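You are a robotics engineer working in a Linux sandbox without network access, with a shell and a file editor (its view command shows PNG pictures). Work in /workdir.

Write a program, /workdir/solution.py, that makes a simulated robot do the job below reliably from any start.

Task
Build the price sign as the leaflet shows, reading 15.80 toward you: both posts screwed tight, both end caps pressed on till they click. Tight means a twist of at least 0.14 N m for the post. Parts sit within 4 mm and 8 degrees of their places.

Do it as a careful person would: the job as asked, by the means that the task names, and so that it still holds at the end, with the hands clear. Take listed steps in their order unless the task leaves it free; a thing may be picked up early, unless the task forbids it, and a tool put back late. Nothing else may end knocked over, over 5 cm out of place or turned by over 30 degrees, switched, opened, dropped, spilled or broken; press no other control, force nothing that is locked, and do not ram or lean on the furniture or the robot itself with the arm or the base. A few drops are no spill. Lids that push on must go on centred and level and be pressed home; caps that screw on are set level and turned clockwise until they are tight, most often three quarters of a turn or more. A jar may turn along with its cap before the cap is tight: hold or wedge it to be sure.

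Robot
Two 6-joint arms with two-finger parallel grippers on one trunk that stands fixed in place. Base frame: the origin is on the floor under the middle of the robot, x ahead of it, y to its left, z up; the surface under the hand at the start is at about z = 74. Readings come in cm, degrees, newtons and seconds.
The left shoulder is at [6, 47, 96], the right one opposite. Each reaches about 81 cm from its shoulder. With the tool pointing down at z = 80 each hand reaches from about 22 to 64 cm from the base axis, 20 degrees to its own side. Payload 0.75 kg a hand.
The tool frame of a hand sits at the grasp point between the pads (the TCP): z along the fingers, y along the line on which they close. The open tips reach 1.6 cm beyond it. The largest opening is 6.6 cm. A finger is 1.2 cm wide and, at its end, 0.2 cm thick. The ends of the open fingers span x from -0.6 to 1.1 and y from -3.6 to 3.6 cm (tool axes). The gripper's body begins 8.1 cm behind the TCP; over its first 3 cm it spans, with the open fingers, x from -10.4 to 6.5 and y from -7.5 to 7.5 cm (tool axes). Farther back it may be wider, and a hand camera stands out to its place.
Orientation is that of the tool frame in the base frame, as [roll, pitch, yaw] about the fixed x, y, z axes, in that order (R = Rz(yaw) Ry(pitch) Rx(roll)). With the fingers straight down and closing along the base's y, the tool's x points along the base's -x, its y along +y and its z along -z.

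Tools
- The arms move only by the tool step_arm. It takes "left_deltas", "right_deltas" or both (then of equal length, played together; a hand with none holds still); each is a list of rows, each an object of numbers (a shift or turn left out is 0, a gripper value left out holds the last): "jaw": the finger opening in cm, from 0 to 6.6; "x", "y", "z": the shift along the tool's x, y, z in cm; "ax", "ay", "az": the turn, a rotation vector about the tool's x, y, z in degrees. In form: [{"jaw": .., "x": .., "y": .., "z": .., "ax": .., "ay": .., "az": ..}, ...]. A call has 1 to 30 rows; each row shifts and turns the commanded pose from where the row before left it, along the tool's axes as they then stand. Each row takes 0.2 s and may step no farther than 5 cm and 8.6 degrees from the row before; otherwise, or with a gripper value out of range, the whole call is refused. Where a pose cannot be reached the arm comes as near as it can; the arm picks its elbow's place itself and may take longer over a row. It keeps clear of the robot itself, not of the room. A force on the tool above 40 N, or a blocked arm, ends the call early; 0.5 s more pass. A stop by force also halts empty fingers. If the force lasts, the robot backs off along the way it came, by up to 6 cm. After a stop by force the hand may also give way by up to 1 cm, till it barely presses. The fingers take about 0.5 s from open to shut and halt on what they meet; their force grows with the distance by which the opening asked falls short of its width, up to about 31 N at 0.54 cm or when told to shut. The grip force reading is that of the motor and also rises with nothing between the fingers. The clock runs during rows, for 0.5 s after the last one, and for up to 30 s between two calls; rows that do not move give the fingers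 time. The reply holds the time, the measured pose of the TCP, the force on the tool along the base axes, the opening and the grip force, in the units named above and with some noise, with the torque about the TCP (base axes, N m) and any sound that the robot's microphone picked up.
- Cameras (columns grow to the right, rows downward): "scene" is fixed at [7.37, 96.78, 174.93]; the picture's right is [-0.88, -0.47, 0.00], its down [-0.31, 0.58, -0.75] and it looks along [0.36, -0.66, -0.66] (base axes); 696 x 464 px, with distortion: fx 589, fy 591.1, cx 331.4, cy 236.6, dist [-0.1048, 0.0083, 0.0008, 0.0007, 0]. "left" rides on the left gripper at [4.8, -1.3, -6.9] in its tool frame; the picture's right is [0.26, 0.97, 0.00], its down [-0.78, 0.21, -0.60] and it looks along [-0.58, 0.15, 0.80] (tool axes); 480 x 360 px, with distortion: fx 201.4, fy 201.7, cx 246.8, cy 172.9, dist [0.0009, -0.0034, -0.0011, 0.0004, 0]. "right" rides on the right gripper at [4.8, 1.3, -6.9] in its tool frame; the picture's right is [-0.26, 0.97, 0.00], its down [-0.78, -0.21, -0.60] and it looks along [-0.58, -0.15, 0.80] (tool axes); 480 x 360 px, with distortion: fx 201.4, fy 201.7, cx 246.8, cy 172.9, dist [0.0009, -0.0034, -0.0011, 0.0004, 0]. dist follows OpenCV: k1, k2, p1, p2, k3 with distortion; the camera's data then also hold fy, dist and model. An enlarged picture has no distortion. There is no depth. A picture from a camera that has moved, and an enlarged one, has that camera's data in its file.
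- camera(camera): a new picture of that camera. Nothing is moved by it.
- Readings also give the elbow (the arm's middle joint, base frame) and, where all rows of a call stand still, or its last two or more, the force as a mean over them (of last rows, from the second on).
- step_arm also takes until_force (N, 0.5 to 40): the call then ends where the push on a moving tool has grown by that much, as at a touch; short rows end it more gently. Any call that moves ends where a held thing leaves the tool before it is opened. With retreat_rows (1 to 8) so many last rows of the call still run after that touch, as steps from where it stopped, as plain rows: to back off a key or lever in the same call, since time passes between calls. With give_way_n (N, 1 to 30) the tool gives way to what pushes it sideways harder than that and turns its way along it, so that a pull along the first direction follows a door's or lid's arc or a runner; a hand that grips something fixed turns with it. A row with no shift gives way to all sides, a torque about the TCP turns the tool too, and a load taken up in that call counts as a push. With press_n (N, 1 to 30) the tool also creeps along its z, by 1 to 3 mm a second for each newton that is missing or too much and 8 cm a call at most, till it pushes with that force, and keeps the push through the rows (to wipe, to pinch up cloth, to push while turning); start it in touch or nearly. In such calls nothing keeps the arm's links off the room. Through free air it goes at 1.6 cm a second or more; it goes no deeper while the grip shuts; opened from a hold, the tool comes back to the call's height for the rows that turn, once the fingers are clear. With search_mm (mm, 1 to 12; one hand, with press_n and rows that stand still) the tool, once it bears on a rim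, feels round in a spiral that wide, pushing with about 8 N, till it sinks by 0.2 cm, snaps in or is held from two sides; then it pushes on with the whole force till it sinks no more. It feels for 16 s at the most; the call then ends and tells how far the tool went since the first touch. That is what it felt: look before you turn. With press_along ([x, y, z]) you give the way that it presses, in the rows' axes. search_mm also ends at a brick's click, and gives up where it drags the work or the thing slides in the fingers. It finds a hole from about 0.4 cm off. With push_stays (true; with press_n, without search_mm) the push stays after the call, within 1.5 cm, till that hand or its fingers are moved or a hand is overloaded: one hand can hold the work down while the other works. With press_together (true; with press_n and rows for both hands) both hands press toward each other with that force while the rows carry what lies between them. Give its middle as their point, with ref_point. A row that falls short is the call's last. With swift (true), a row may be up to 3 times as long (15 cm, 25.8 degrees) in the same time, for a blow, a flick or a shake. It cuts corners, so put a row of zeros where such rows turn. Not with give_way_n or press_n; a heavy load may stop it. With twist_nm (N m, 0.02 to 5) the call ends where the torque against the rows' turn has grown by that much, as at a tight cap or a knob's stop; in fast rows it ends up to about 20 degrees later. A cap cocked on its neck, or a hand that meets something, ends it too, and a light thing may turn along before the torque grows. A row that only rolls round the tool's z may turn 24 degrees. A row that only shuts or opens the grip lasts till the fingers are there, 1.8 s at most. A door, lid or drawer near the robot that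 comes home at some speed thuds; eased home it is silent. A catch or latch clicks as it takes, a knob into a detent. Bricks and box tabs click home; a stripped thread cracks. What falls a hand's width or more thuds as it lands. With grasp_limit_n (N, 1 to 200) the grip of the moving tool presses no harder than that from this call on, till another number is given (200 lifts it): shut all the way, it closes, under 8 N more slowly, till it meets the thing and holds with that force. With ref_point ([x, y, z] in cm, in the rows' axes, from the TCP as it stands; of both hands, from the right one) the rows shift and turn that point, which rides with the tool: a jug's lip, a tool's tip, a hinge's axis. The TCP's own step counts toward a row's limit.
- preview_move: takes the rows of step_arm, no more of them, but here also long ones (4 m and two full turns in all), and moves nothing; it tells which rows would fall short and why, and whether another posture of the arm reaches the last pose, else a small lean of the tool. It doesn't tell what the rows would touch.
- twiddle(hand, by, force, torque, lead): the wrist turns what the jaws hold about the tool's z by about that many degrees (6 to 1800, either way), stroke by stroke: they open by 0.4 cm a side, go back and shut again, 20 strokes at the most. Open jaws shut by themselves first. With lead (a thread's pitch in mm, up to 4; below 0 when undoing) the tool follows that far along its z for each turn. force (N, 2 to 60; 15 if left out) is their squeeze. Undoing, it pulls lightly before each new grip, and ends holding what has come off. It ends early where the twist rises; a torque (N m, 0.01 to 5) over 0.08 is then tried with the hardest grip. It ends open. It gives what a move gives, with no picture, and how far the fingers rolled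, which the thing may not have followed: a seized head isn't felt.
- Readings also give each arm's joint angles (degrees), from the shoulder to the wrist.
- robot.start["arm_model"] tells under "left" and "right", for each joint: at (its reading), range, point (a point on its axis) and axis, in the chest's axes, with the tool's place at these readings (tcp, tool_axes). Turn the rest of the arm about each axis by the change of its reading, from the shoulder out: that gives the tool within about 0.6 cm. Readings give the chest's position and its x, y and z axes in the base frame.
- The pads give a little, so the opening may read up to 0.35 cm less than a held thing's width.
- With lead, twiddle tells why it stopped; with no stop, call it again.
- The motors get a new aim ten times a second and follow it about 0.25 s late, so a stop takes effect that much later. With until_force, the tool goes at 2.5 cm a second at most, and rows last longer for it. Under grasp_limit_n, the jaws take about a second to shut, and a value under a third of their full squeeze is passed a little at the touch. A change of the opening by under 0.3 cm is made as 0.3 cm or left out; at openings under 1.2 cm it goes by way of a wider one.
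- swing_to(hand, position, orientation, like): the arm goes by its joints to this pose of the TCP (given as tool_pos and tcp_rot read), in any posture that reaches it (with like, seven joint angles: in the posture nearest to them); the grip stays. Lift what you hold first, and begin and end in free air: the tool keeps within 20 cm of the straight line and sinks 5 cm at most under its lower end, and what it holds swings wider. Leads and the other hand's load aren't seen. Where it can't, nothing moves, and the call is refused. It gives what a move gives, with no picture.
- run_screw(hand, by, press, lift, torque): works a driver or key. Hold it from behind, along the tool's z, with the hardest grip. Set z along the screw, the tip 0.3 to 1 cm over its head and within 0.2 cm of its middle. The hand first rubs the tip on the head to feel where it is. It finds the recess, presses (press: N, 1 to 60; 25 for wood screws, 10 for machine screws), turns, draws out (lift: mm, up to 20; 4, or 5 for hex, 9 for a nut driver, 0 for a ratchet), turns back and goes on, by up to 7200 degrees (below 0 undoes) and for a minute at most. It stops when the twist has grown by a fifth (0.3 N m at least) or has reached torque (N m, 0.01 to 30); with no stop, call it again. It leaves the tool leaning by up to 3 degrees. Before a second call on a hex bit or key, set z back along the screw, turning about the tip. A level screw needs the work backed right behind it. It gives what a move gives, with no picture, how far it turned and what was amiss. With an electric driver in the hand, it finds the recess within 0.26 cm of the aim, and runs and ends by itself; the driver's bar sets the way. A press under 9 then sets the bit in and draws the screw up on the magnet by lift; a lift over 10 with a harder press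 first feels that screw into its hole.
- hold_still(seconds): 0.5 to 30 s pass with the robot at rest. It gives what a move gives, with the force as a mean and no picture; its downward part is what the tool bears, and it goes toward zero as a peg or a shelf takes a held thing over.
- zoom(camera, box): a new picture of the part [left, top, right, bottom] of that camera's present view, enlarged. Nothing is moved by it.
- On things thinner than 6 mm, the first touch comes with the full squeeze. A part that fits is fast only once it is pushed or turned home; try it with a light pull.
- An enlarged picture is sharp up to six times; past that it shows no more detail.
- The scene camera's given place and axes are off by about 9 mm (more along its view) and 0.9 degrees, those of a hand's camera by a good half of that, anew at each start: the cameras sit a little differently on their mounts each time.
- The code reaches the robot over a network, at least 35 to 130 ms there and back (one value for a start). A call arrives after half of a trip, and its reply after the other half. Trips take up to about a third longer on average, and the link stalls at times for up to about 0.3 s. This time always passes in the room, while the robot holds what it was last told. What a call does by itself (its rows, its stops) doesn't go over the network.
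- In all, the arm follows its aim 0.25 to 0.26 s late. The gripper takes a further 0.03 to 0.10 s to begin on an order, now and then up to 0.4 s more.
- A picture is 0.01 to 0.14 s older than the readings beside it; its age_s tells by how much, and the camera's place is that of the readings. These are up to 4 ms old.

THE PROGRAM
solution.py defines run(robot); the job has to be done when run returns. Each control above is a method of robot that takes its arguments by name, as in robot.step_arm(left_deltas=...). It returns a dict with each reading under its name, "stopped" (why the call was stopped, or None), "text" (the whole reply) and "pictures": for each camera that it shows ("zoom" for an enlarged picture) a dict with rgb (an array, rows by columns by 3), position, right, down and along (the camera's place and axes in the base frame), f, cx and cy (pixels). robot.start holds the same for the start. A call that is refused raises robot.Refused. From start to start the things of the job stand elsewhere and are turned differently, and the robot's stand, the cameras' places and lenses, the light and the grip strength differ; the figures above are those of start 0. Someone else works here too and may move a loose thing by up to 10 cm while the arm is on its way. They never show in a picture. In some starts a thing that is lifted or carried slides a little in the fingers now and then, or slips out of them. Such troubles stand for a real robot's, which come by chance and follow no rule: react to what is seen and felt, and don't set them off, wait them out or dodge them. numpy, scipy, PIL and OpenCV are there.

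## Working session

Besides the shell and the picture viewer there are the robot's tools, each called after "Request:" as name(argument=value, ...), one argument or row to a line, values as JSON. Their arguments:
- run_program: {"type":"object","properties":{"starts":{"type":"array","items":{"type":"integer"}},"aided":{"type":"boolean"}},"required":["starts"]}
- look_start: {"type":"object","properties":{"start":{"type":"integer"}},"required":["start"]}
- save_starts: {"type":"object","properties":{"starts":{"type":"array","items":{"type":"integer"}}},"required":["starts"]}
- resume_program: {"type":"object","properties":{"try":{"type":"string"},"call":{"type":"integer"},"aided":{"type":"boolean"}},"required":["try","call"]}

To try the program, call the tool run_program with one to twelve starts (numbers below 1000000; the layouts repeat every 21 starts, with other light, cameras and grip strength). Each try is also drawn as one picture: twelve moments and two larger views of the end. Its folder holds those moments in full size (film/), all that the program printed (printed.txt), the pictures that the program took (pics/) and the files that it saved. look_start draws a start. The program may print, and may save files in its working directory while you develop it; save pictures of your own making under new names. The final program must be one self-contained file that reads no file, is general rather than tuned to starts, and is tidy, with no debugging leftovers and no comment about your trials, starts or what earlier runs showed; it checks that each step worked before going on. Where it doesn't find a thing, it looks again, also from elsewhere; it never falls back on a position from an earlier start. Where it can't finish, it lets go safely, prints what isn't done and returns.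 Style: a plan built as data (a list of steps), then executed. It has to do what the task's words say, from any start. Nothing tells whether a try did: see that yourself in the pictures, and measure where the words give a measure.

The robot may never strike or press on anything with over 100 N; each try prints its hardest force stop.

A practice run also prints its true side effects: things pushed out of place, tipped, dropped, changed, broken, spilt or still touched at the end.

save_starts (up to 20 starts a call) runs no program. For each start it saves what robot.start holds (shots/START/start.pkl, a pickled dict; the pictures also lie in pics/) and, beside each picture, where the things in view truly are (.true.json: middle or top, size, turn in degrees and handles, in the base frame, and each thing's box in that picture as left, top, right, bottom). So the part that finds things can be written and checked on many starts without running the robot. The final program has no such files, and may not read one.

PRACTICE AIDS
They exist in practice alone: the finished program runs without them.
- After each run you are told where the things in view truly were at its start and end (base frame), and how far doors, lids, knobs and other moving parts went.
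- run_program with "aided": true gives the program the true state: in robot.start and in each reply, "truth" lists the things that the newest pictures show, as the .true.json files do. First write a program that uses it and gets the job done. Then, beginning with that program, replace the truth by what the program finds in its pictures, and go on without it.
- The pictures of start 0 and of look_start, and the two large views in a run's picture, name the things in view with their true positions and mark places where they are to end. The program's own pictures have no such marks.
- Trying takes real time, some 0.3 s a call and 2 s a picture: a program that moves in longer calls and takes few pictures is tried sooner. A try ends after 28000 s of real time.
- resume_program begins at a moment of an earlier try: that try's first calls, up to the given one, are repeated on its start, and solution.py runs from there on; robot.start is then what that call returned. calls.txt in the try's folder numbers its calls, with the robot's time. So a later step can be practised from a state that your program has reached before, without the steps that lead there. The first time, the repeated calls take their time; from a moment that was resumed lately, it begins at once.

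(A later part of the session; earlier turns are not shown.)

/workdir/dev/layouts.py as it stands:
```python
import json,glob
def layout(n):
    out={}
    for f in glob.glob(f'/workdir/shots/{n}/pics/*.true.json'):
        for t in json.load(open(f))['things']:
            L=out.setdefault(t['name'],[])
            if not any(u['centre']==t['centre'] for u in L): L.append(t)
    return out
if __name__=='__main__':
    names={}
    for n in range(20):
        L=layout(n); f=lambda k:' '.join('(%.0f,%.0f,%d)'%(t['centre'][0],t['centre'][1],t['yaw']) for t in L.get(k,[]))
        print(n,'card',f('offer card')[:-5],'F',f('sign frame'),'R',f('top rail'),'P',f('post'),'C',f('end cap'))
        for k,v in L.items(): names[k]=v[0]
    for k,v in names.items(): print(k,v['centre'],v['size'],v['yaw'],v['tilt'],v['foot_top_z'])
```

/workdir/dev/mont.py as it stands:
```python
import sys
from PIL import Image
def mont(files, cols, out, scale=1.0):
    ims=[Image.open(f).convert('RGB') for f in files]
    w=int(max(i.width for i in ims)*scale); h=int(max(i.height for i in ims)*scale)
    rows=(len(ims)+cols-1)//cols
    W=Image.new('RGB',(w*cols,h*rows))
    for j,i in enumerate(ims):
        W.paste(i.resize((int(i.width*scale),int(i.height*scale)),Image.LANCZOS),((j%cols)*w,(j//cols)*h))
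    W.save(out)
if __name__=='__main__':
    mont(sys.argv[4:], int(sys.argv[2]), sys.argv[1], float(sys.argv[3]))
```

```bash
cd /workdir; cat src/i_find.py src/d_belief.py
```

```text
from h_grasps import *
from scipy.optimize import linear_sum_assignment
# ---------------------------------------------------------------- finding the things

def overhead(view, level, scale):
    """An empty view straight down from a view's place, with scale pixels to the cm on a level over the table.

    Also returns where each of its pixels lies in the given view.
    """
    eye = view.camera.at
    camera = Node('overhead', pose(eye, [[0, 1, 0], [1, 0, 0], [0, 0, -1]]))
    above = View(np.zeros((100 * scale, 160 * scale, 1), np.float32), scale * (eye[2] - level), (eye[1::-1] - (-80, 10)) * scale, camera)
    pixels = np.stack(np.meshgrid(np.arange(above.w), np.arange(above.h)), -1)
    uv, z = view.project(above.on_level(pixels, level))
    return above, np.where(z[..., None] > 1, uv, -9).astype(np.float32), above.on_level(pixels, TABLE)


def stencil(above, pieces, T, origin, size, band):
    """For each colour of the pieces at the pose T: 1 where it should show, and less than 0 in a band round them."""
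    labels = np.zeros((size, size), np.uint8)
    for k, (shape, offset) in enumerate(pieces):
        labels[above.paint(np.zeros_like(labels), shape, T @ offset, origin=origin) > 0] = k + 1
    around = (cv2.dilate(labels, np.ones((2 * band + 1,) * 2)) > 0) & (labels == 0)
    colours = np.array([''] + [shape.colour for shape, _ in pieces])
    return {c: ((colours == c)[labels] - 0.5 * around).astype(np.float32) for c in set(colours[1:]) - {'white'}}


def sightings(view, hidden, on_table, pieces, rests, yaws):
    """Poses on the table in which pieces (shape, offset) cover their colours in a view, the best first."""
    cloud = np.vstack([apply(offset, shape.box) for shape, offset in pieces])
    middle, span = (cloud.min(0) + cloud.max(0)) / 2, np.linalg.norm(np.ptp(cloud, axis=0))
    level, scale = TABLE + apply(rests[0], middle)[2], int(np.clip(50 / span, 1, 5) + 0.5)
    above, uv, ground = overhead(view, level, scale)
    free = view.open_at(uv) & (cv2.remap(hidden, uv, None, cv2.INTER_NEAREST) == 0) & on_table(ground)
    maps = {shape.colour: (2 * cv2.remap(view.colour_map(shape.colour), uv, None, cv2.INTER_LINEAR) - 1) * free for shape, _ in pieces}
    blobs = cv2.GaussianBlur(sum(m.clip(0) for c, m in maps.items() if c != 'white'), (0, 0), span * scale / 6)
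    half, reach, band = int((0.6 * span + 2) * scale), int((span / 3 + 1) * scale), max(2, int(0.7 * scale))
    maps = {c: np.pad(m, half + reach) for c, m in maps.items()}
    free, found = np.pad(free.astype(np.float32), half + reach), []
    for _ in range(10):
        _, strength, _, anchor = cv2.minMaxLoc(blobs)
        if strength < 0.04:
            break
        cv2.circle(blobs, anchor, int(1.3 * reach), 0, -1)
        window = tuple(slice(a, a + 2 * (half + reach) + 1) for a in anchor[::-1])
        for rest, yaw in itertools.product(rests, yaws):
            T = turn(Z, yaw) @ rest
            T = pose((above.on_level(anchor, level) - apply(T, middle)) * (1, 1, 0) + TABLE * Z) @ T
            shown = stencil(above, pieces, T, np.subtract(anchor, half), 2 * half + 1, band)
            _, score, _, at = cv2.minMaxLoc(sum(cv2.matchTemplate(maps[c][window], s, cv2.TM_CCORR) for c, s in shown.items()))
            weights = sum(np.abs(s) for s in shown.values())
            seen = (weights * free[window][at[1]:at[1] + 2 * half + 1, at[0]:at[0] + 2 * half + 1]).sum()
            if score > 0.3 * seen + 0.1 * weights.sum():
                found.append((score, pose(np.r_[np.subtract(at[::-1], reach) / scale, 0]) @ T))
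    return [T for _, T in sorted(found, key=lambda sighting: -sighting[0])]


def try_pose(view, pieces, others, T, spread):
    """Fits pieces (shape, offset) near the pose T with all else held still; returns their mean mark and the pose."""
    belief, root = Belief(), Node('trial', T)
    belief.loosen(belief.add(root, slack()), spread, pose(apply(T, pieces[0][0].middle)))
    bodies = [Node('piece', offset, shape, root) for shape, offset in pieces]
    still = View(view.raw, view.f, view.centre, Node('camera', view.camera.world), view.blind)
    return agreement(fit(belief, still, bodies, bodies + others)), root.T


def distinct(poses, shape, spins, count):
    """The first few of the poses that differ from one another by more than a symmetry."""
    kept, boxes = [], np.array([apply(spin, shape.box) for spin in spins])
    for T in poses:
        gaps = [np.abs(apply(T, boxes) - apply(other, shape.box)).max((1, 2)).min() for other in kept]
        if len(kept) < count and min(gaps, default=np.inf) > 0.8 + 0.05 * shape.span:
            kept.append(T)
    return kept


SIGNS = '0135689.'
FONT = """
...####... .......... ...###.... ..######.. ...#####.. ....###... ...####... ..........
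..######.. ....##.... ..######.. ..######.. ...#####.. ..######.. ..######.. ..........
..##..##.. ....##.... ..#...##.. ..##...... ..##...#.. ..##..##.. ..##..##.. ..........
.###..##.. .....#.... ......##.. ..##...... ..##...... ..##..##.. .##...##.. ..........
.###..###. .....#.... ......##.. ..#####... ..#####... ..##..##.. .###...#.. ..........
.##...###. .....#.... ...####... ..######.. .#######.. ..######.. ..##..###. ..........
.##...###. .....#.... ...#####.. ......##.. .########. ..######.. ..#######. ..........
.###..###. .....#.... .....###.. ......###. .###..###. ..##.###.. ...#####.. ..........
.###..###. .....#.... ......###. ......###. ..##...##. .##...###. ......##.. ..........
..##..##.. .....#.... ......###. ......##.. ..##...##. .###..###. ......##.. ..........
..######.. ....###... .###..##.. .###.###.. ..###.##.. .###..###. ..##.###.. ....###...
...####... ...####... ..######.. ..#####... ...#####.. ..######.. ..#####... ...####...
....##.... ....###... ...####... ...###.... ....##.... ...####... ...###.... ....###...
"""
GLYPHS = {sign: cv2.resize(np.float32([[c == '#' for c in row] for row in FONT.split()[k::len(SIGNS)]]), (60, 78))
          for k, sign in enumerate(SIGNS)}


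def legibility(view, T, sign):
    """How well the front of a tile at T shows a sign, up to 1."""
    x, z = np.meshgrid(np.arange(-1.8, 1.8, 0.05), np.arange(6.0, 1.5, -0.05))
    c = view.sample(view.project(apply(T, np.stack([x, np.full_like(x, -0.5), z], -1)))[0])
    return cv2.matchTemplate(1 - c[..., 1] / (c[..., 0] + 0.02), GLYPHS[sign], cv2.TM_CCOEFF_NORMED).max()


def rearrange(parts, order):
    """Gives each of several like parts the place of another."""
    for part, (T, slot) in zip(parts, [(parts[k].T, parts[k].slot) for k in order]):
        part.T, part.slot = T, slot


LOOKOUTS = [(60, 25), (66, 38), (68, 8), (40, 25), (40, 48), (33, 0), (60, -25), (66, -35), (40, -25), (40, -48)]


class Surveyor(Cell):
    """Knows which things there are, and finds those that are missing."""

    def __init__(self, robot):
        super().__init__(robot)
        self.everything = []
        self.rack, self.base, self.leaflet = (self.enlist(Node(name, shape=shape)) for name, shape in
                                              (('rack', RACK), ('base', BASE), ('leaflet', LEAFLET)))
        self.frame, self.rail = (self.enlist(Part(name, KINDS[name])) for name in ('frame', 'rail'))
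        self.stand = self.enlist(Node('card stand', shape=STAND))
        self.card = self.enlist(Part('card', KINDS['card']), self.stand, pose(STAND_TOP * Z), slack((0.1, 0.05, 0), (1.5, 0, 0.3)))
        self.enlist(Node('flash', shape=FLASH), self.card)
        self.tiles = {sign: self.enlist(Part(f'tile "{sign}"', KINDS['tile']), self.rack, pose((*slot, RACK_TOP)),
                                        slack((0.03, 0.03, 0), (0.5, 0, 0.3))) for sign, slot in zip(SIGNS, RACK_SLOTS)}
        self.posts, self.caps = ([self.enlist(Part(f'{side} {name}', KINDS[name])) for side in ('left', 'right')]
                                 for name in ('post', 'cap'))
        for stud, post in zip(STUDS, self.posts):
            self.enlist(Node('stud', shape=STUD), self.base, pose(stud))
            self.enlist(Node('spigot', shape=SPIGOT), post)

    def enlist(self, node, parent=None, T=np.eye(4), spread=None):
        """Adds a thing that is yet to be found, or one that rides on another, fixed there unless it has a spread."""
        node.T, node.parent = T, parent
        self.everything.append(node)
        if parent is None:
            self.missing.append(node)
        if parent is None or spread is not None:
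            self.belief.add(node, slack() if spread is None else spread)
        return node

    def set_missing(self, node, missing):
        self.missing = [body for body in self.everything if (missing if body is node else body in self.missing)]
        self.things = [body for body in self.everything if not any(body.rides_on(other) for other in self.missing)]

    def lose(self, node):
        """Gives a thing up as missing; it keeps the pose in which it was last believed to be."""
        if self.holder(node):
            self.holder(node).held = None
        self.belief.pin(node, node.world, None, slack())
        self.set_missing(node, True)

    def pieces(self, node):
        return [(body.shape, inv(node.world) @ body.world) for body in self.everything if body.rides_on(node)]

    def guesses(self, node, view):
        """Where a view suggests that a thing lies on the table."""
        shape, loose = node.shape, isinstance(node, Part)
        hidden = np.zeros_like(view.blind)
        for body in self.things:
            if view.shows(body) and not (shape is TILE and body.shape in (RACK, BASE)):
                view.paint(hidden, EASEL if body is self.leaflet else body.shape, body.world, 0.3)
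        if view.camera is self.scene:
            self.table.note(view, cv2.dilate(hidden, np.ones((5, 5))))
        pieces = [piece for piece in self.pieces(node) if piece[0] not in (STUD, SPIGOT)]
        yaws = np.arange(*((0, 360) if loose else (-168, -10)), 6 if shape.span > 15 else 15)
        margin = 0.5 if shape.span > 12 else 2
        return sightings(view, hidden, lambda P: self.table.at(self.table.from_edge, P) > margin, pieces,
                         node.kind.rests if loose else [np.eye(4)], yaws)

    def overlaps(self, shape, T):
        """Whether a shape at T would reach well into a known thing."""
        return any(min(shape.distance(apply(inv(T) @ body.world, body.shape.skin)).min(),
                       body.shape.distance(apply(inv(body.world) @ T, shape.skin)).min()) < -0.65 for body in self.things)

    def examine(self, node, camera, poses, spread, parent=None):
        """Looks closely at a place where a missing thing may have one of the poses; returns whether it is there."""
        shape, pieces, place = node.shape, self.pieces(node), Node('place', pose(apply(poses[0], node.shape.middle)))
        close = self.picture(camera, place.at, 0.55 * shape.span + 3)
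        others = [body for body in self.things if close.shows(body)]
        free = np.hypot(spread, self.belief.doubt(place, camera) * (1 - ON_TABLE))

        def merit(trial):
            return trial[0] - 0.12 * (trial[2][2, 2] < 0.9) - (parent is None and self.overlaps(shape, trial[1]))

        trials = [(*try_pose(close, pieces, others, T, free), T) for T in poses]
        trials += [(*try_pose(close, pieces, others, T, free), guess) for _, T, guess in sorted(trials, key=merit)[-2:]]
        mark, T, guess = max(trials, key=merit)
        log('   examine', node.name, camera.name, apply(T, shape.middle), heading(T).round(), T[2, 2].round(1), np.array([t[0] for t in trials]))
        if mark < (0.5 if node is self.leaflet else 0.6) or parent is None and self.overlaps(shape, T):
            return False
        self.belief.pin(node, T, None, slack(3, 8), place.T)
        self.set_missing(node, False)
        fit(self.belief, close, self.bodies_of(node), others + self.bodies_of(node), search=False)
        self.belief.constrain(node, parent, guess, pose(node.middle), (5 * spread if parent else np.where(spread > 0, np.inf, 0)) + 1e-3)
        self.belief.attach(node, parent)
        return True

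    def locate(self, node, view, hints=()):
        """Looks for a missing thing in its seats, at the hinted poses and wherever a view seems to show it."""
        shape, loose = node.shape, isinstance(node, Part)
        for parent, T in node.seats.items() if loose else ():
            if parent in self.things and self.examine(node, view.camera, [parent.world @ T], slack(0.15, 2), parent):
                return
        spread = slack(2.5, 7) if node is self.leaflet else slack(0.3 + shape.span / 50, 5)
        guesses = np.array(distinct([*hints, *self.guesses(node, view)], shape, node.kind.spins if loose else [np.eye(4)], 40))
        for _ in range(5):
            if not len(guesses):
                return
            near = np.linalg.norm((guesses - guesses[0]) @ np.r_[shape.middle, 1], axis=1) < shape.span / 2
            if self.examine(node, view.camera, guesses[near][:8], spread * ON_TABLE):
                return
            guesses = guesses[~near]

    def search(self, camera):
        """Fits the known things in a camera's view, and looks in it for the missing ones, the large ones first."""
        view = self.picture(camera)
        self.take_in(view)
        for node in list(self.missing):
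            earlier = [other.shape for other in self.missing[:self.missing.index(node)]]
            if node.shape not in earlier and (node.shape.span > 12 or all(shape.span < 12 for shape in earlier)):
                self.locate(node, view)

    def overlook(self):
        """Moves the arms out of the scene camera's way and searches its view."""
        for arm in self.arms:
            self.park(arm)
        self.search(self.scene)

    def inspect(self, part):
        """Makes sure of a lying part from close by and from the side, where its two ends can be told apart."""
        length = part.world[:3, np.argmax(part.shape.high - part.shape.low)] * (1, 1, 0)
        camera = self.visit(part.middle, 18 + part.shape.span / 3,
                            lambda sights: np.abs(angle(sights, -Z) - 35) + 60 * np.abs(sights @ length))
        if camera is not None:
            view = self.picture(camera)
            self.take_in(view)
            self.lose(part)
            self.locate(part, view, [part.T, about(part.middle, turn(Z, 180)) @ part.T])

    def survey(self):
        """Looks for the missing things from the scene camera, and then with the hands from all over the table."""
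        points = [(*node.middle[:2], TABLE + 3) for node in self.missing if node.at.any()] + [(*xy, TABLE + 3) for xy in LOOKOUTS]
        for point in [None, *points, None]:
            before = list(self.missing)
            if not before:
                return
            if point is None:
                self.overlook()
            elif camera := self.visit(np.array(point), 32):
                self.search(camera)
            for node in before:
                if node not in self.missing and isinstance(node, Part) and node.parent is None:
                    self.inspect(node)
        if self.leaflet in self.missing:
            self.everything.remove(self.leaflet)
            self.set_missing(self.leaflet, False)
        if self.missing:
            raise Trouble('not found: ' + ', '.join(node.name for node in self.missing))

    def sight_table(self):
        """Finds the large things with the scene camera, so that the arms have landmarks."""
        for arm in self.arms:
            arm.anchor()
        self.overlook()
        if self.rack in self.missing and self.base in self.missing:
            raise Trouble('neither the base nor the rack is seen')

    def take_stock(self):
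        """Makes sure of each loose part, finds the rest, and tells the left ones from the right ones."""
        for part in sorted(self.things, key=lambda body: body.at[1]):
            if isinstance(part, Part) and part.parent is None:
                self.inspect(part)
        self.survey()
        for pair in (self.posts, self.caps):
            rearrange(pair, np.argsort([-part.at[1] for part in pair]))

    def read_tiles(self):
        """Reads the tiles in the rack, from close by if the scene camera doesn't show them well."""
        tiles, point, front = list(self.tiles.values()), self.rack.middle + 2 * Z, self.rack.world[:3, 1]
        for arm in self.arms:
            self.park(arm)
        for distance in (None, 26, 22):
            camera = distance and self.visit(point, distance, lambda sights: 2 * angle(sights, front - Z)) or self.scene
            view = self.picture(camera, point, 13)
            self.take_in(view)
            scores = np.array([[legibility(view, tile.world, sign) for tile in tiles] for sign in SIGNS])
            signs, order = linear_sum_assignment(-scores)
            log('   read', order, scores[signs, order])
            if scores[signs, order].min() > 0.65:
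                rearrange(tiles, order)
                for part in [*tiles, self.card]:
                    part.seats[part.parent] = part.T
                return
        raise Trouble('the tiles cannot be read')
from c_kinematics import *
# ---------------------------------------------------------------- what is believed of the world

class Node:
    """A pose, in the base frame or on another node, with or without a shape."""

    def __init__(self, name, T=np.eye(4), shape=None, parent=None):
        self.name, self.T, self.shape, self.parent, self.slot = name, T, shape, parent, None

    @property
    def world(self):
        return self.T if self.parent is None else self.parent.world @ self.T

    @property
    def at(self):
        return self.world[:3, 3]

    @property
    def middle(self):
        return apply(self.world, self.shape.middle)

    def rides_on(self, other):
        return self is other or self.parent is not None and self.parent.rides_on(other)

    def own_rates(self):
        return adjoint(self.world)

    def shift(self, step):
        self.T = self.T @ untwist(step)


class Linkage(Node):
    """The end of an arm: its joint readings, corrected for each joint's offset and its sag under load."""

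    def __init__(self, chain, parent):
        super().__init__('linkage', parent=parent)
        self.chain, self.errors, self.q = chain, np.zeros(12), np.zeros(6)

    def error_at(self, q):
        return self.errors[:6] + self.errors[6:] * self.chain.loads(q)

    def read(self, q):
        self.q = q
        self.T = pose(-self.chain.shoulder) @ self.chain.tool(q + self.error_at(q))

    def own_rates(self):
        screws = adjoint(self.parent.world @ pose(-self.chain.shoulder)) @ self.chain.screws(self.q)
        return np.c_[screws, screws * self.chain.loads(self.q)]

    def shift(self, step):
        self.errors = self.errors + step
        self.read(self.q)


class Belief:
    """The joint covariance of the nodes' errors."""

    def __init__(self):
        self.cov, self.nodes = np.zeros((0, 0)), []

    def add(self, node, spread):
        node.slot = slice(len(self.cov), len(self.cov) + len(spread))
        self.cov = np.pad(self.cov, (0, len(spread)))
        self.nodes.append(node)
        self.loosen(node, spread)
        return node

    def loosen(self, node, spread, axes=None):
        """Lets a node be off by more, along the given axes (a pose in the base frame) or its own."""
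        A = np.diag(spread) if axes is None else adjoint(inv(node.world) @ axes) * spread
        self.cov[node.slot, node.slot] += A @ A.T

    def fade(self, node, share):
        self.cov[node.slot] *= share
        self.cov[:, node.slot] *= share

    def pin(self, node, T, parent, spread, axes=None):
        """Sets a node's pose anew and forgets what was known of it."""
        node.T, node.parent = T, parent
        self.fade(node, 0.0)
        self.loosen(node, spread, axes)

    def rates(self, node):
        """How a node's pose changes with the errors, as twists in the base frame."""
        D = np.zeros((6, len(self.cov)))
        while node is not None:
            if node.slot:
                D[:, node.slot] = node.own_rates()
            node = node.parent
        return D

    def relative(self, node, other):
        return adjoint(inv(node.world)) @ (self.rates(node) - self.rates(other))

    def doubt(self, node, other):
        """The standard deviations of a node's pose against another's."""
        D = self.relative(node, other)
        return np.sqrt(np.abs(np.diag(D @ self.cov @ D.T)))

    def attach(self, node, parent):
        """Lets a node ride on another from now on."""
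        F = np.eye(len(self.cov))
        F[node.slot] = self.relative(node, parent)
        self.cov = F @ self.cov @ F.T
        node.T, node.parent = node.world if parent is None else inv(parent.world) @ node.world, parent

    def constrain(self, node, other, T, axes, spread):
        """Takes in that a node has the pose T, to within spread along the given axes, against another node."""
        used = np.isfinite(spread)
        A = adjoint(inv(axes) @ node.world)
        H, miss = (A @ self.relative(node, other))[used], (A @ twist(inv(node.world) @ T))[used]
        gain = self.cov @ H.T @ np.linalg.inv(H @ self.cov @ H.T + np.diag(spread[used] ** 2))
        self.correct(gain @ miss)
        self.cov = self.cov - gain @ H @ self.cov

    def correct(self, step):
        for node in self.nodes:
            if np.abs(step[node.slot]).max() > 1e-7:
                node.shift(step[node.slot])

    def save(self):
        return self.cov.copy(), [(node, dict(vars(node))) for node in self.nodes]

    def restore(self, saved):
        self.cov = saved[0].copy()
        for node, values in saved[1]:
            vars(node).update(values)
```

```bash
cd /workdir; cat dev/drive.py dev/dbg.py dev/x_cap.py dev/x_plan.py dev/summ.sh solution.py; python3 dev/layouts.py | head -60; nproc
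```

```text
from dbg import *
from k_job import *
import glob, traceback, builtins
from layouts import layout
NAMES={'frame':'sign frame','rail':'top rail','post':'post','cap':'end cap','base':'sign base','card':'offer card'}
def compare(c,robot):
    """belief against the truth seen so far"""
    out=[]
    for t in c.things:
        key=NAMES.get(t.name.split()[-1]) if t.name!='card stand' else None
        L=[u for u in robot.truth if u['name']==key]
        if L:
            u=min(L,key=lambda u:np.linalg.norm(u['centre'][:2]-t.middle[:2]))
            out.append('%s(%.0f,%.0f h%.0f up%.1f) d%.1f y%.0f'%(t.name,*t.middle[:2],heading(t.world) if t.shape is not POST else np.degrees(np.arctan2(t.world[1,2],t.world[0,2])),t.world[2,2],np.linalg.norm(u['centre'][:2]-t.middle[:2]),u['yaw']))
    log('   cmp','; '.join(out),'MISSING' if c.missing else '',[m.name for m in c.missing] or '')
def drive(robot,state=None,until=99,trace=False,hook=None):
    robot=Spy(robot); instrument(Cell); t0=time.time()
    if trace: trace_moves()
    if state: c=load_state(glob.glob('/workdir/runs/%s*/%s.pkl'%state)[0],robot)
    else: c=Builder(robot); c.k=0
    try:
        for step in c.plan()[c.k:until]:
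            log('##',c.k,step.title,'call',robot.n,'cpu %.0f'%time.process_time(),'wall %.0f'%(time.time()-t0))
            if not c.attempt(step): log('!! GAVE UP'); print('GAVE UP',step.title); break
            c.k+=1; save_state(c,f's{c.k}')
            if c.k in(1,4) and robot.start.get('truth'):
                robot.camera(camera='scene'); compare(c,robot)
            if hook: hook(c)
        for a in c.arms: c.park(a)
        robot.camera(camera='scene')
        for t in robot.truth: log(t['name'],t['centre'],t['yaw'],t['tilt'],t['foot_top_z'])
    except Exception: log('!! CRASH',traceback.format_exc()[-900:]); print('CRASH'); save_state(c,'exit')
    log('## end','call',robot.n,'cpu %.0f'%time.process_time(),'wall %.0f'%(time.time()-t0))
    return c
"""development helpers: logging, overlays, truth"""
import sys, pickle, os, time
sys.path.insert(0,'/workdir/src')
from g_cell import *
from PIL import Image
np.set_printoptions(precision=2,suppress=True,linewidth=200)
LOG=[None]
def log(*a):
    if LOG[0] is None: LOG[0]=open('log.txt','a')
    print(*a,file=LOG[0],flush=True)
def overlay(view, bodies, others=None, k=2, gain=190):
    img=np.clip((view.raw.clip(0)**0.75)*gain,0,255).astype(np.uint8)
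    img=cv2.resize(img,None,fx=k,fy=k,interpolation=cv2.INTER_CUBIC)
    if view.blind.any():
        cs,_=cv2.findContours(cv2.resize(view.blind,None,fx=k,fy=k,interpolation=cv2.INTER_NEAREST),cv2.RETR_LIST,cv2.CHAIN_APPROX_SIMPLE)
        cv2.drawContours(img,cs,-1,(90,90,255),1)
    bodies=[b for b in bodies if view.shows(b)]
    for b in bodies:
        p=Edges(view,b,bodies if others is None else others,gap=5,most=2000)
        for uv,o in zip(p.uv,p.outer):
            x,y=(uv+0.5)*k-0.5
            cv2.circle(img,(int(round(x*8)),int(round(y*8))),8,(0,255,0) if o else (0,255,255),-1,cv2.LINE_AA,3)
    return img
def sheet(imgs, cols, out='/tmp/m.png', scale=1):
    h=max(i.shape[0] for i in imgs); w=max(i.shape[1] for i in imgs); rows=(len(imgs)+cols-1)//cols
    W=np.zeros((h*rows,w*cols,3),np.uint8)
    for j,i in enumerate(imgs): W[(j//cols)*h:(j//cols)*h+i.shape[0],(j%cols)*w:(j%cols)*w+i.shape[1]]=i
    if scale!=1: W=cv2.resize(W,None,fx=scale,fy=scale,interpolation=cv2.INTER_AREA)
    Image.fromarray(W).save(out)
class Spy:
    """wraps the robot: counts calls, keeps the last reply"""
    def __init__(s,robot): s.robot=robot; s.start=robot.start; s.Refused=robot.Refused; s.n=0; s.last=robot.start; s.truth={}
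    def __getattr__(s,name):
        f=getattr(s.robot,name)
        def g(**kw):
            s.n+=1; r=f(**kw); s.last=r
            if r.get('truth'): s.truth=r['truth']
            if r.get('stopped') or name in ('twiddle',) or 'press_n' in kw or 'heard' in r.get('text','') or 'click' in r.get('text','') or 'thud' in r.get('text','') or r.get('sound'):
                log(f'  [{s.n} {name}]', {k:v for k,v in kw.items() if 'deltas' not in k}, (r.get('stopped') or '')[:90], '|', [l for l in r['text'].split('\n') if not l.startswith(('left','right','chest','stopped'))])
            return r
        return g
NV=[0]
def instrument(cls):
    old=cls.take_in
    def take_in(self,view):
        t=time.time(); marks=old(self,view); NV[0]+=1
        os.makedirs('v',exist_ok=True)
        Image.fromarray(overlay(view,self.things,k=1)).save(f'v/{NV[0]:03d}.jpg',quality=90)
        log(f'  v{NV[0]:03d} [{self.robot.n}] {view.camera.name} f{view.f:.0f} %.1fs'%(time.time()-t),' '.join(f'{b.name}:{m:.2f}' for b,m in marks.items() if m<0.75 or b.parent in [a.tool for a in self.arms]),'(%d)'%len(marks))
        return marks
    cls.take_in=take_in

import builtins; builtins.log=log
def save_state(c,name):
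    r=c.robot; n=r.n; c.robot=None
    for a in c.arms: a.robot=None
    import io
    class P(pickle.Pickler):
        def persistent_id(self,o): return SHARED.get(id(o))
    with open(f'{name}.pkl','wb') as f: P(f).dump((n,c))
    c.robot=r
    for a in c.arms: a.robot=r
    log(f'== saved {name} at call {n}')
def shared():
    import h_grasps as H
    d={k:v for k,v in vars(H).items() if isinstance(v,H.Shape)}; d.update({'K'+k:v for k,v in H.KINDS.items()}); return d
class _S(dict):
    def get(s,i):
        if not s: s.update({id(v):k for k,v in shared().items()})
        return dict.get(s,i)
SHARED=_S()
def load_state(path,robot=None):
    d=shared()
    class U(pickle.Unpickler):
        def persistent_load(self,k): return d[k]
    n,c=U(open(path,'rb')).load(); c.robot=robot
    for a in c.arms: a.robot=robot
    if robot is not None: robot.n=n
    return c
def trace_moves():
    old=Arm.nudge
    def nudge(s,T,*a):
        b=s.tool.at-T[:3,3]; old(s,T,*a); log(f'     nudge [{s.robot.n}]',b,'->',s.tool.at-T[:3,3],'%.1f deg'%apart(T,s.tool.world)[1],'F',s.force)
    Arm.nudge=nudge
    og=Arm.glide
    def glide(s,T,*a):
        og(s,T,*a); log(f'     glide [{s.robot.n}]',s.tool.at-T[:3,3],'%.1f deg'%apart(T,s.tool.world)[1],'F',s.force)
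    Arm.glide=glide
from drive import *
def run(robot):
    c=drive(robot,until=5)
    P=c.plan()
    for step in P[-4:]:
        log('##',step.title,'call',c.robot.n)
        if 'cap' in step.title or 'card' in step.title or 'rail' in step.title:
            c.attempt(step,2)
    for a in c.arms: c.park(a)
    c.robot.camera(camera='scene')
    for t in c.robot.truth: log(t['name'],t['centre'],t['yaw'],t['tilt'],t['foot_top_z'])
"""offline: card grasp choice"""
from drive import *
c=load_state(glob.glob('/workdir/runs/036_start212/s21.pkl')[0])
c.rests={a:FOLDED[2] for a in c.arms}
for xy in ((69,-20),(64,-25),(64,-35),(64,-20),(59,-15)):
    c.stand.T=pose((*xy,74))@turn(Z,-90)
    g=grasps_now(c,c.card); end=grasps_at(c,c.card,c.frame.world@pose(9.9*Z)); m=best_move(c,c.card.kind,g,end)
    T=c.card.world@m.tool; E=c.frame.world@pose(9.9*Z)@c.card.kind.tools[m.grasp]
    print(xy,'%.1f'%m.cost,m.arm.side,'skew %.0f'%apart(m.tool,c.card.kind.tools[m.grasp])[1],'lean %.0f'%angle(T[:3,2],-Z),apply(m.tool,TIP),m.arm.solve(stations(T)).round()[:,2],m.arm.solve(T).round(),m.arm.solve(E).round())
#!/bin/bash
# summary of a run's logs
for d in /workdir/runs/$1_start*; do echo "== ${d##*/} $(grep '## end' $d/log.txt)"; grep -E "^!!|heard|stopped in|blocked" $d/log.txt | sed -e "s/(the reading.*//" | cut -c1-${2:-150} | uniq -c | head -${3:-14}; done
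import sys, os; sys.path.insert(0,'/workdir/dev')
from drive import *
def run(robot):
    Builder.SLANT = 0.3 * (int(os.getcwd().split('start')[-1]) % 2)
    drive(robot)
0 card (64,-25 F (50,-29,-86) R (57,-29,-96) P (44,12,-101) (70,-23,-74) C (39,9,-174) (40,-13,108)
1 card (69,-20 F (49,-20,-68) R (60,-21,-85) P (46,44,-129) (50,2,-15) C (48,22,-46) (54,16,63)
2 card (69,-20 F (46,-30,-92) R (41,-8,-16) P (49,23,-95) (52,10,-91) C (55,20,157) (46,9,-51)
3 card (64,-35 F (36,-26,89) R (53,-38,101) P (39,10,97) (71,-19,44) C (46,13,-104) (50,-6,53)
4 card (59,-20 F (42,-8,-7) R (47,-33,-95) P (42,44,-59) (40,-21,-103) C (44,17,-119) (33,16,-36)
5 card (64,-25 F (54,-31,-78) R (31,-10,79) P (45,17,160) (43,5,-19) C (51,11,6) (49,-5,-111)
6 card (69,-20 F (36,-11,-63) R (54,-20,-73) P (42,25,-158) (54,7,122) C (50,21,-98) (42,9,-180)
7 card (64,-20 F (35,-21,130) R (57,-26,-84) P (37,35,116) (48,-1,-25) C (71,24,-52) (47,14,52)
8 card (69,-20 F (55,-23,-84) R (63,-25,-92) P (47,39,-149) (44,-11,47) C (50,14,15) (57,4,-163)
9 card (59,-20 F (50,-27,89) R (32,-26,-75) P (43,23,-178) (38,16,10) C (39,37,-96) (46,4,-113)
10 card (64,-25 F (50,-25,-88) R (58,-25,100) P (32,17,114) (38,-10,55) C (44,9,26) (47,-5,51)
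11 card (69,-20 F (57,-16,-90) R (61,-25,-89) P (69,32,82) (38,-17,-71) C (48,24,-43) (44,2,-168)
12 card (69,-20 F (52,-23,-90) R (61,-21,-76) P (56,11,-113) (41,-1,-127) C (39,34,-50) (47,-22,-80)
13 card (59,-20 F (34,-18,90) R (53,-24,-93) P (39,16,173) (43,-7,138) C (40,32,-167) (32,9,-67)
14 card (69,-20 F (50,-23,94) R (61,-23,-88) P (38,43,50) (48,3,63) C (48,17,159) (56,18,27)
15 card (59,-20 F (38,-24,-103) R (47,-21,-92) P (70,13,42) (35,6,10) C (40,19,157) (37,11,-16)
16 card (64,-35 F (35,-26,159) R (58,-43,87) P (59,12,176) (42,-1,-120) C (70,12,81) (47,-15,-7)
17 card (64,-25 F (42,-25,-64) R (57,-34,-97) P (65,39,-60) (40,0,37) C (44,22,56) (49,-9,60)
18 card (59,-15 F (29,-13,-98) R (54,-20,-91) P (40,13,-51) (25,4,-117) C (45,23,-2) (47,-5,160)
19 card (59,-15 F (33,-12,-153) R (51,-21,-94) P (34,32,58) (34,11,84) C (42,14,-156) (45,7,-118)
sign frame [32.9, -12.3, 79.5] [29.0, 2.8, 11.1] -153.0 0 [74.0, 85.1]
figure one tile [46.5, 36.9, 77.6] [3.6, 1.0, 6.2] -90.0 0 [74.5, 80.7]
figure five tile [53.5, 47.7, 77.6] [3.6, 1.0, 6.2] -90.0 0 [74.5, 80.7]
point tile [46.5, 42.3, 77.6] [3.6, 1.0, 6.2] -90.0 0 [74.5, 80.7]
figure eight tile [46.5, 53.1, 77.6] [3.6, 1.0, 6.2] -90.0 0 [74.5, 80.7]
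figure zero tile [53.5, 53.1, 77.6] [3.6, 1.0, 6.2] -90.0 0 [74.5, 80.7]
top rail [50.8, -20.8, 75.4] [29.4, 2.8, 2.8] -94.0 0 [74.0, 76.8]
offer card [59.0, -15.0, 78.1] [18.0, 0.5, 7.5] -90.0 0 [74.4, 81.9]
post [34.3, 32.2, 75.2] [2.5, 2.5, 9.6] 58.0 90 [74.0, 76.5]
end cap [42.5, 14.2, 75.1] [2.2, 2.2, 2.2] -156.0 0 [74.0, 76.2]
figure nine tile [53.5, 36.9, 77.6] [3.6, 1.0, 6.2] -90.0 0 [74.5, 80.7]
figure three tile [46.5, 47.7, 77.6] [3.6, 1.0, 6.2] -90.0 0 [74.5, 80.7]
figure six tile [53.5, 42.3, 77.6] [3.6, 1.0, 6.2] -90.0 0 [74.5, 80.7]
sign base [55.0, 15.0, 75.2] [27.0, 10.0, 2.5] -90.0 0 [74.0, 76.5]
2
```

```bash
cd /workdir; dev/summ.sh 040 170 16; awk '/seat the card/{f=1} f' runs/040_start233/log.txt | grep -v "sink" | cut -c1-230 | head -60
```

```text
== 040_start214 ## end call 1220 cpu 89 wall 1442
      3 !! TROUBLE lay the frame ready : no way is found to bring the frame to its place
      1   [285 step_arm] {} stopped in row 25 (left hand): the force on the tool passed its limit at 40 N 
      1 !! TROUBLE seat the tile "0" : the left arm finds no free way
      1   [1017 step_arm] {}  | ['time_s: 1245.3', 'heard: snap', 'stops so far: 1, the hardest at 40 N']
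      1 !! TROUBLE press the right cap on : the right cap did not click
      1   [1172 step_arm] {}  | ['time_s: 1385.3', 'heard: snap', 'stops so far: 1, the hardest at 40 N']
== 040_start233 ## end call 1133 cpu 94 wall 1331
      1   [267 step_arm] {} stopped in row 30 (left hand): the arm was blocked; the commanded pose is now the measured | ['time_s: 414.3', 'stops so far: 1']
      1   [284 step_arm] {} stopped in row 6 (left hand): the held thing left the tool; the commanded pose is now the  | ['time_s: 434.6', 'stops so far: 1']
      1   [298 step_arm] {} stopped in row 15 (left hand): the held thing left the tool; the commanded pose is now the | ['time_s: 450.9', 'stops so far: 1']
      1   [357 step_arm] {} stopped in row 21 (left hand): the force on the tool passed its limit at 40 N 
      1   [380 step_arm] {} stopped in row 10 (right hand): the held thing left the tool; the commanded pose is now th | ['time_s: 565.4', 'stops so far: 2, the hardest at 40 N']
      1   [980 step_arm] {}  | ['time_s: 1259.7', 'heard: snap', 'stops so far: 2, the hardest at 40 N']
      1   [1067 step_arm] {}  | ['time_s: 1335.5', 'heard: snap', 'stops so far: 2, the hardest at 40 N']
      1   [1089 step_arm] {} stopped in row 5 (right hand): the force on the tool passed its limit at 40 N 
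      1 !! TROUBLE seat the card : the right arm was stopped: stopped in row 5 (right hand): the force on the tool passed its limit at 40 N 
      1   [1096 step_arm] {} stopped in row 1 (right hand): the force on the tool passed its limit at 40 N 
      1 !! TROUBLE seat the card : the right arm was stopped: stopped in row 1 (right hand): the force on the tool passed its limit at 40 N 
      1   [1103 step_arm] {} stopped in row 3 (right hand): the force on the tool passed its limit at 43 N 
      1 !! TROUBLE seat the card : the right arm was stopped: stopped in row 3 (right hand): the force on the tool passed its limit at 43 N 
      1   [1110 step_arm] {} stopped in row 2 (right hand): the force on the tool passed its limit at 40 N 
      1 !! TROUBLE seat the card : the right arm was stopped: stopped in row 2 (right hand): the force on the tool passed its limit at 40 N 
      1   [1117 step_arm] {} stopped in row 3 (right hand): the force on the tool passed its limit at 40 N 
== 040_start236 ## end call 1521 cpu 104 wall 1837
      1   [268 step_arm] {} stopped in row 14 (left hand): the held thing left the tool; the commanded pose is now the | ['time_s: 422.0']
      1   [288 step_arm] {} stopped in row 17 (right hand): the held thing left the tool; the commanded pose is now th | ['time_s: 452.9']
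      1 !! TROUBLE draw the base within reach : the base is not where it was
      1   [315 step_arm] {} stopped in row 16 (right hand): the held thing left the tool; the commanded pose is now th | ['time_s: 492.4']
      1 !! TROUBLE seat the tile "0" : the left arm finds no free way
      1   [1043 step_arm] {}  | ['time_s: 1315.4', 'heard: snap']
      4 !! TROUBLE press the right cap on : the right cap did not click
      1   [1467 step_arm] {}  | ['time_s: 1667.0', 'heard: snap']
== 040_start237 ## end call 1540 cpu 88 wall 1774
      1   [271 step_arm] {} stopped in row 11 (left hand): the held thing left the tool; the commanded pose is now the | ['time_s: 407.2']
      1   [286 step_arm] {} stopped in row 17 (left hand): the held thing left the tool; the commanded pose is now the | ['time_s: 427.0']
      1   [300 step_arm] {} stopped in row 9 (left hand): the held thing left the tool; the commanded pose is now the  | ['time_s: 440.9']
      1   [314 step_arm] {} stopped in row 9 (left hand): the held thing left the tool; the commanded pose is now the  | ['time_s: 454.1']
      1   [328 step_arm] {} stopped in row 10 (left hand): the held thing left the tool; the commanded pose is now the | ['time_s: 467.9']
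      1   [385 step_arm] {} stopped in row 15 (left hand): the force on the tool passed its limit at 40 N 
      1   [407 step_arm] {} stopped in row 11 (right hand): the held thing left the tool; the commanded pose is now th | ['time_s: 569.2', 'stops so far: 1, the hardest at 40 N']
      6 !! TROUBLE press the left cap on : the left cap did not click
      1 !! GAVE UP
== 040_start240 ## end call 1490 cpu 98 wall 1742
      1   [235 step_arm] {} stopped in row 27 (left hand): the force on the tool passed its limit at 40 N 
      2 !! TROUBLE press the left cap on : the left cap did not click
      1   [1236 step_arm] {}  | ['time_s: 1362.2', 'heard: snap', 'stops so far: 1, the hardest at 40 N']
      1 !! TROUBLE press the right cap on : the right cap is not where it was
      1   [1328 step_arm] {}  | ['time_s: 1445.0', 'heard: snap', 'stops so far: 1, the hardest at 40 N']
== 040_start243 ## end call 1205 cpu 86 wall 1369
      1   [212 step_arm] {} stopped in row 27 (left hand): the held thing left the tool; the commanded pose is now the | ['time_s: 360.2']
      1   [227 step_arm] {} stopped in row 9 (left hand): the held thing left the tool; the commanded pose is now the  | ['time_s: 378.6']
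      1   [241 step_arm] {} stopped in row 9 (left hand): the held thing left the tool; the commanded pose is now the  | ['time_s: 393.6']
      1   [255 step_arm] {} stopped in row 9 (left hand): the held thing left the tool; the commanded pose is now the  | ['time_s: 408.2']
      1   [269 step_arm] {} stopped in row 8 (left hand): the held thing left the tool; the commanded pose is now the  | ['time_s: 422.9']
      1   [283 step_arm] {} stopped in row 9 (left hand): the held thing left the tool; the commanded pose is now the  | ['time_s: 437.6']
      1   [297 step_arm] {} stopped in row 8 (left hand): the held thing left the tool; the commanded pose is now the  | ['time_s: 452.2']
      1   [317 step_arm] {} stopped in row 15 (left hand): the held thing left the tool; the commanded pose is now the | ['time_s: 479.1']
      1   [358 step_arm] {} stopped in row 22 (left hand): the force on the tool passed its limit at 40 N 
      1   [1080 step_arm] {}  | ['time_s: 1398.8', 'heard: snap', 'stops so far: 1, the hardest at 40 N']
      1   [1121 step_arm] {}  | ['time_s: 1441.5', 'heard: snap', 'stops so far: 1, the hardest at 40 N']
      2 !! TROUBLE seat the card : the card is not where it was
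      1 !! TROUBLE seat the card : the card has shifted in the fingers
      1   [1182 step_arm] {} stopped in row 4 (right hand): the force on the tool passed its limit at 40 N 
      1 !! TROUBLE seat the card : the right arm was stopped: stopped in row 4 (right hand): the force on the tool passed its limit at 40 N 
      1   [1189 step_arm] {} stopped in row 3 (right hand): the force on the tool passed its limit at 40 N 
== 040_start244 ## end call 1106 cpu 99 wall 1321
      1   [236 step_arm] {} stopped in row 27 (left hand): the arm was blocked; the commanded pose is now the measured | ['time_s: 398.4', 'stops so far: 1']
      1 !! TROUBLE seat the tile "0" : the left arm finds no free way
      1 !! TROUBLE press the left cap on : the left cap is not where it was
      1   [1009 step_arm] {}  | ['time_s: 1325.0', 'heard: snap', 'stops so far: 1']
      1   [1051 step_arm] {}  | ['time_s: 1372.0', 'heard: snap', 'stops so far: 1']
## 23 seat the card call 1072 cpu 89 wall 1257
   DOUBT 0.5407375321007295 0.5413881044645157
  v214 [1079] right f197 0.1s card stand:0.22 flash:0.13 (3)
  v215 [1081] right f382 0.1s flash:0.39 (3)
   jaw 1.4 0.5 lean 39.91750374924858 skew 21.999999999991118 q [ 16.  61.  46.  33.  47. 102.] at [ 0.78 -0.38  7.08]
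  [1089 step_arm] {} stopped in row 5 (right hand): the force on the tool passed its limit at 40 N (the reading | ['time_s: 1364.3', 'stops so far: 3, the hardest at 40 N']
!! TROUBLE seat the card : the right arm was stopped: stopped in row 5 (right hand): the force on the tool passed its limit at 40 N (the readings are from after the stop); the commanded pose is now the measured one
  [1096 step_arm] {} stopped in row 1 (right hand): the force on the tool passed its limit at 40 N (the reading | ['time_s: 1370.1', 'stops so far: 4, the hardest at 40 N']
!! TROUBLE seat the card : the right arm was stopped: stopped in row 1 (right hand): the force on the tool passed its limit at 40 N (the readings are from after the stop); the commanded pose is now the measured one
  [1103 step_arm] {} stopped in row 3 (right hand): the force on the tool passed its limit at 43 N (the reading | ['time_s: 1376.2', 'stops so far: 5, the hardest at 43 N']
!! TROUBLE seat the card : the right arm was stopped: stopped in row 3 (right hand): the force on the tool passed its limit at 43 N (the readings are from after the stop); the commanded pose is now the measured one
  [1110 step_arm] {} stopped in row 2 (right hand): the force on the tool passed its limit at 40 N (the reading | ['time_s: 1382.2', 'stops so far: 6, the hardest at 43 N']
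!! TROUBLE seat the card : the right arm was stopped: stopped in row 2 (right hand): the force on the tool passed its limit at 40 N (the readings are from after the stop); the commanded pose is now the measured one
  [1117 step_arm] {} stopped in row 3 (right hand): the force on the tool passed its limit at 40 N (the reading | ['time_s: 1388.2', 'stops so far: 7, the hardest at 43 N']
!! TROUBLE seat the card : the right arm was stopped: stopped in row 3 (right hand): the force on the tool passed its limit at 40 N (the readings are from after the stop); the commanded pose is now the measured one
   DOUBT 0.4976957982327198 0.6755275202058746
  v216 [1125] right f197 0.8s rail:0.50 card:0.44 flash:0.00 left cap:0.00 right cap:0.73 (8)
   DOUBT 0.5007672325551863 0.666707113882999
  v217 [1125] right f197 0.8s rail:0.40 card:0.49 flash:0.00 left cap:0.31 (7)
   DOUBT 0.537302307041279 0.5454091779524246
  v218 [1125] right f197 0.9s base:0.65 rail:0.00 card:0.60 flash:0.00 left cap:0.03 (7)
   DOUBT 0.35197100295497524 0.40586339750592104
  v219 [1127] scene f2155 0.7s frame:0.45 rail:0.19 card:0.17 flash:0.06 tile "0":0.00 left cap:0.04 right cap:0.02 (9)
   DOUBT 0.4164020460671411 0.6501821395784323
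  v220 [1128] right f360 0.6s rail:0.69 card:0.58 left post:0.00 (4)
   DOUBT 0.44923667959800584 0.7030742534704253
  v221 [1128] right f360 0.6s rail:0.73 card:0.69 left post:0.00 (4)
   DOUBT 0.3643601130332223 0.872243760153284
  v222 [1128] right f360 0.5s rail:0.69 card:1.00 (3)
!! TROUBLE seat the card : the right arm cannot reach that pose
!! GAVE UP
sign frame [36.8, 5.2, 89.0] -89.0 0 [83.4, 94.5]
figure one tile [36.7, 11.6, 88.7] -89.0 0 [85.6, 91.8]
figure five tile [36.8, 7.3, 88.7] -89.0 0 [85.6, 91.8]
point tile [36.9, 3.0, 88.7] -89.0 0 [85.6, 91.8]
figure eight tile [36.9, -1.3, 88.7] -89.0 0 [85.6, 91.8]
figure zero tile [37.0, -5.6, 88.7] -89.0 0 [85.6, 91.8]
top rail [36.8, 5.2, 93.3] -89.0 0 [91.9, 94.7]
offer card [22.6, -55.6, 95.0] -32.0 18 [88.6, 101.4]
post [36.6, 14.2, 80.2] -29.0 0 [75.4, 85.0]
post [37.0, -3.8, 80.2] -64.0 0 [75.4, 85.0]
end cap [36.5, 18.8, 94.4] 124.0 0 [93.3, 95.5]
end cap [37.1, -8.4, 94.4] 44.0 0 [93.3, 95.5]
## end call 1133 cpu 94 wall 1331
```

```bash
cd /workdir; rm -f /tmp/m.png; python3 dev/mont.py /tmp/m.png 3 1 runs/040_start233/v/21{4,5,6,9}.jpg runs/040_start233/v/22{0,2}.jpg; awk '/seat the card/{f=1} f' runs/040_start243/log.txt | grep -v "sink" | cut -c1-200 | head -24; grep -n "card stand\|offer card" -A0 runs/040_start243/printed.txt | head
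```

```text
## 23 seat the card call 1126 cpu 82 wall 1284
  v224 [1131] right f197 0.0s flash:0.52 (3)
  v225 [1133] right f340 0.0s flash:0.43 (3)
   jaw 1.77 0.5 lean 40.58070932433624 skew 25.99999999998931 q [ 15.  61.  47.  38.  46. 104.] at [ 0.75 -0.45  7.07]
!! TROUBLE seat the card : the card is not where it was
  v226 [1144] scene f427 0.3s card stand:0.65 tile "6":0.65 tile "9":0.64 (10)
   examine card scene [ 69.49 -20.09  77.92] -90.0 1.0 [0.87 0.89]
  v227 [1148] right f197 0.1s flash:0.48 (3)
  v228 [1150] right f338 0.1s flash:0.22 (3)
   jaw 1.87 0.5 lean 40.72704971454474 skew 25.99999999998931 q [ 16.  60.  48.  37.  45. 104.] at [ 0.75 -0.45  7.07]
!! TROUBLE seat the card : the card is not where it was
  v229 [1161] scene f427 0.3s tile "6":0.69 tile "9":0.72 (10)
   examine card scene [ 69.28 -20.05  77.78] -90.0 1.0 [0.72 0.83]
  v230 [1165] right f197 0.1s card stand:0.60 flash:0.07 (3)
  v231 [1167] right f339 0.1s  (2)
   jaw 1.4 0.5 lean 34.94014243497201 skew 21.999999999991118 q [ 17.  62.  41.  27.  51. 111.] at [ 0.69 -0.37  7.19]
   DOUBT 0.3922937840624944 0.3891058397599535
  v232 [1176] right f197 0.1s card:0.21 flash:0.00 (3)
   DOUBT 0.39511115604524255 0.4171526611540743
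  v233 [1176] right f197 0.1s card:0.22 flash:0.00 (3)
   DOUBT 0.47043071831121325 0.270036690557171
  v234 [1176] right f197 0.2s card:0.37 flash:0.00 (3)
!! TROUBLE seat the card : the card has shifted in the fingers
  [1178 swing_to] {'hand': 'right', 'position': [68.85960271946342, -20.543366839485053, 84.45263787952959], 'like': [17.174339805964923, 60.36005753350939, 0.0, 38.8743493427415, 24.555175026491835, 
```

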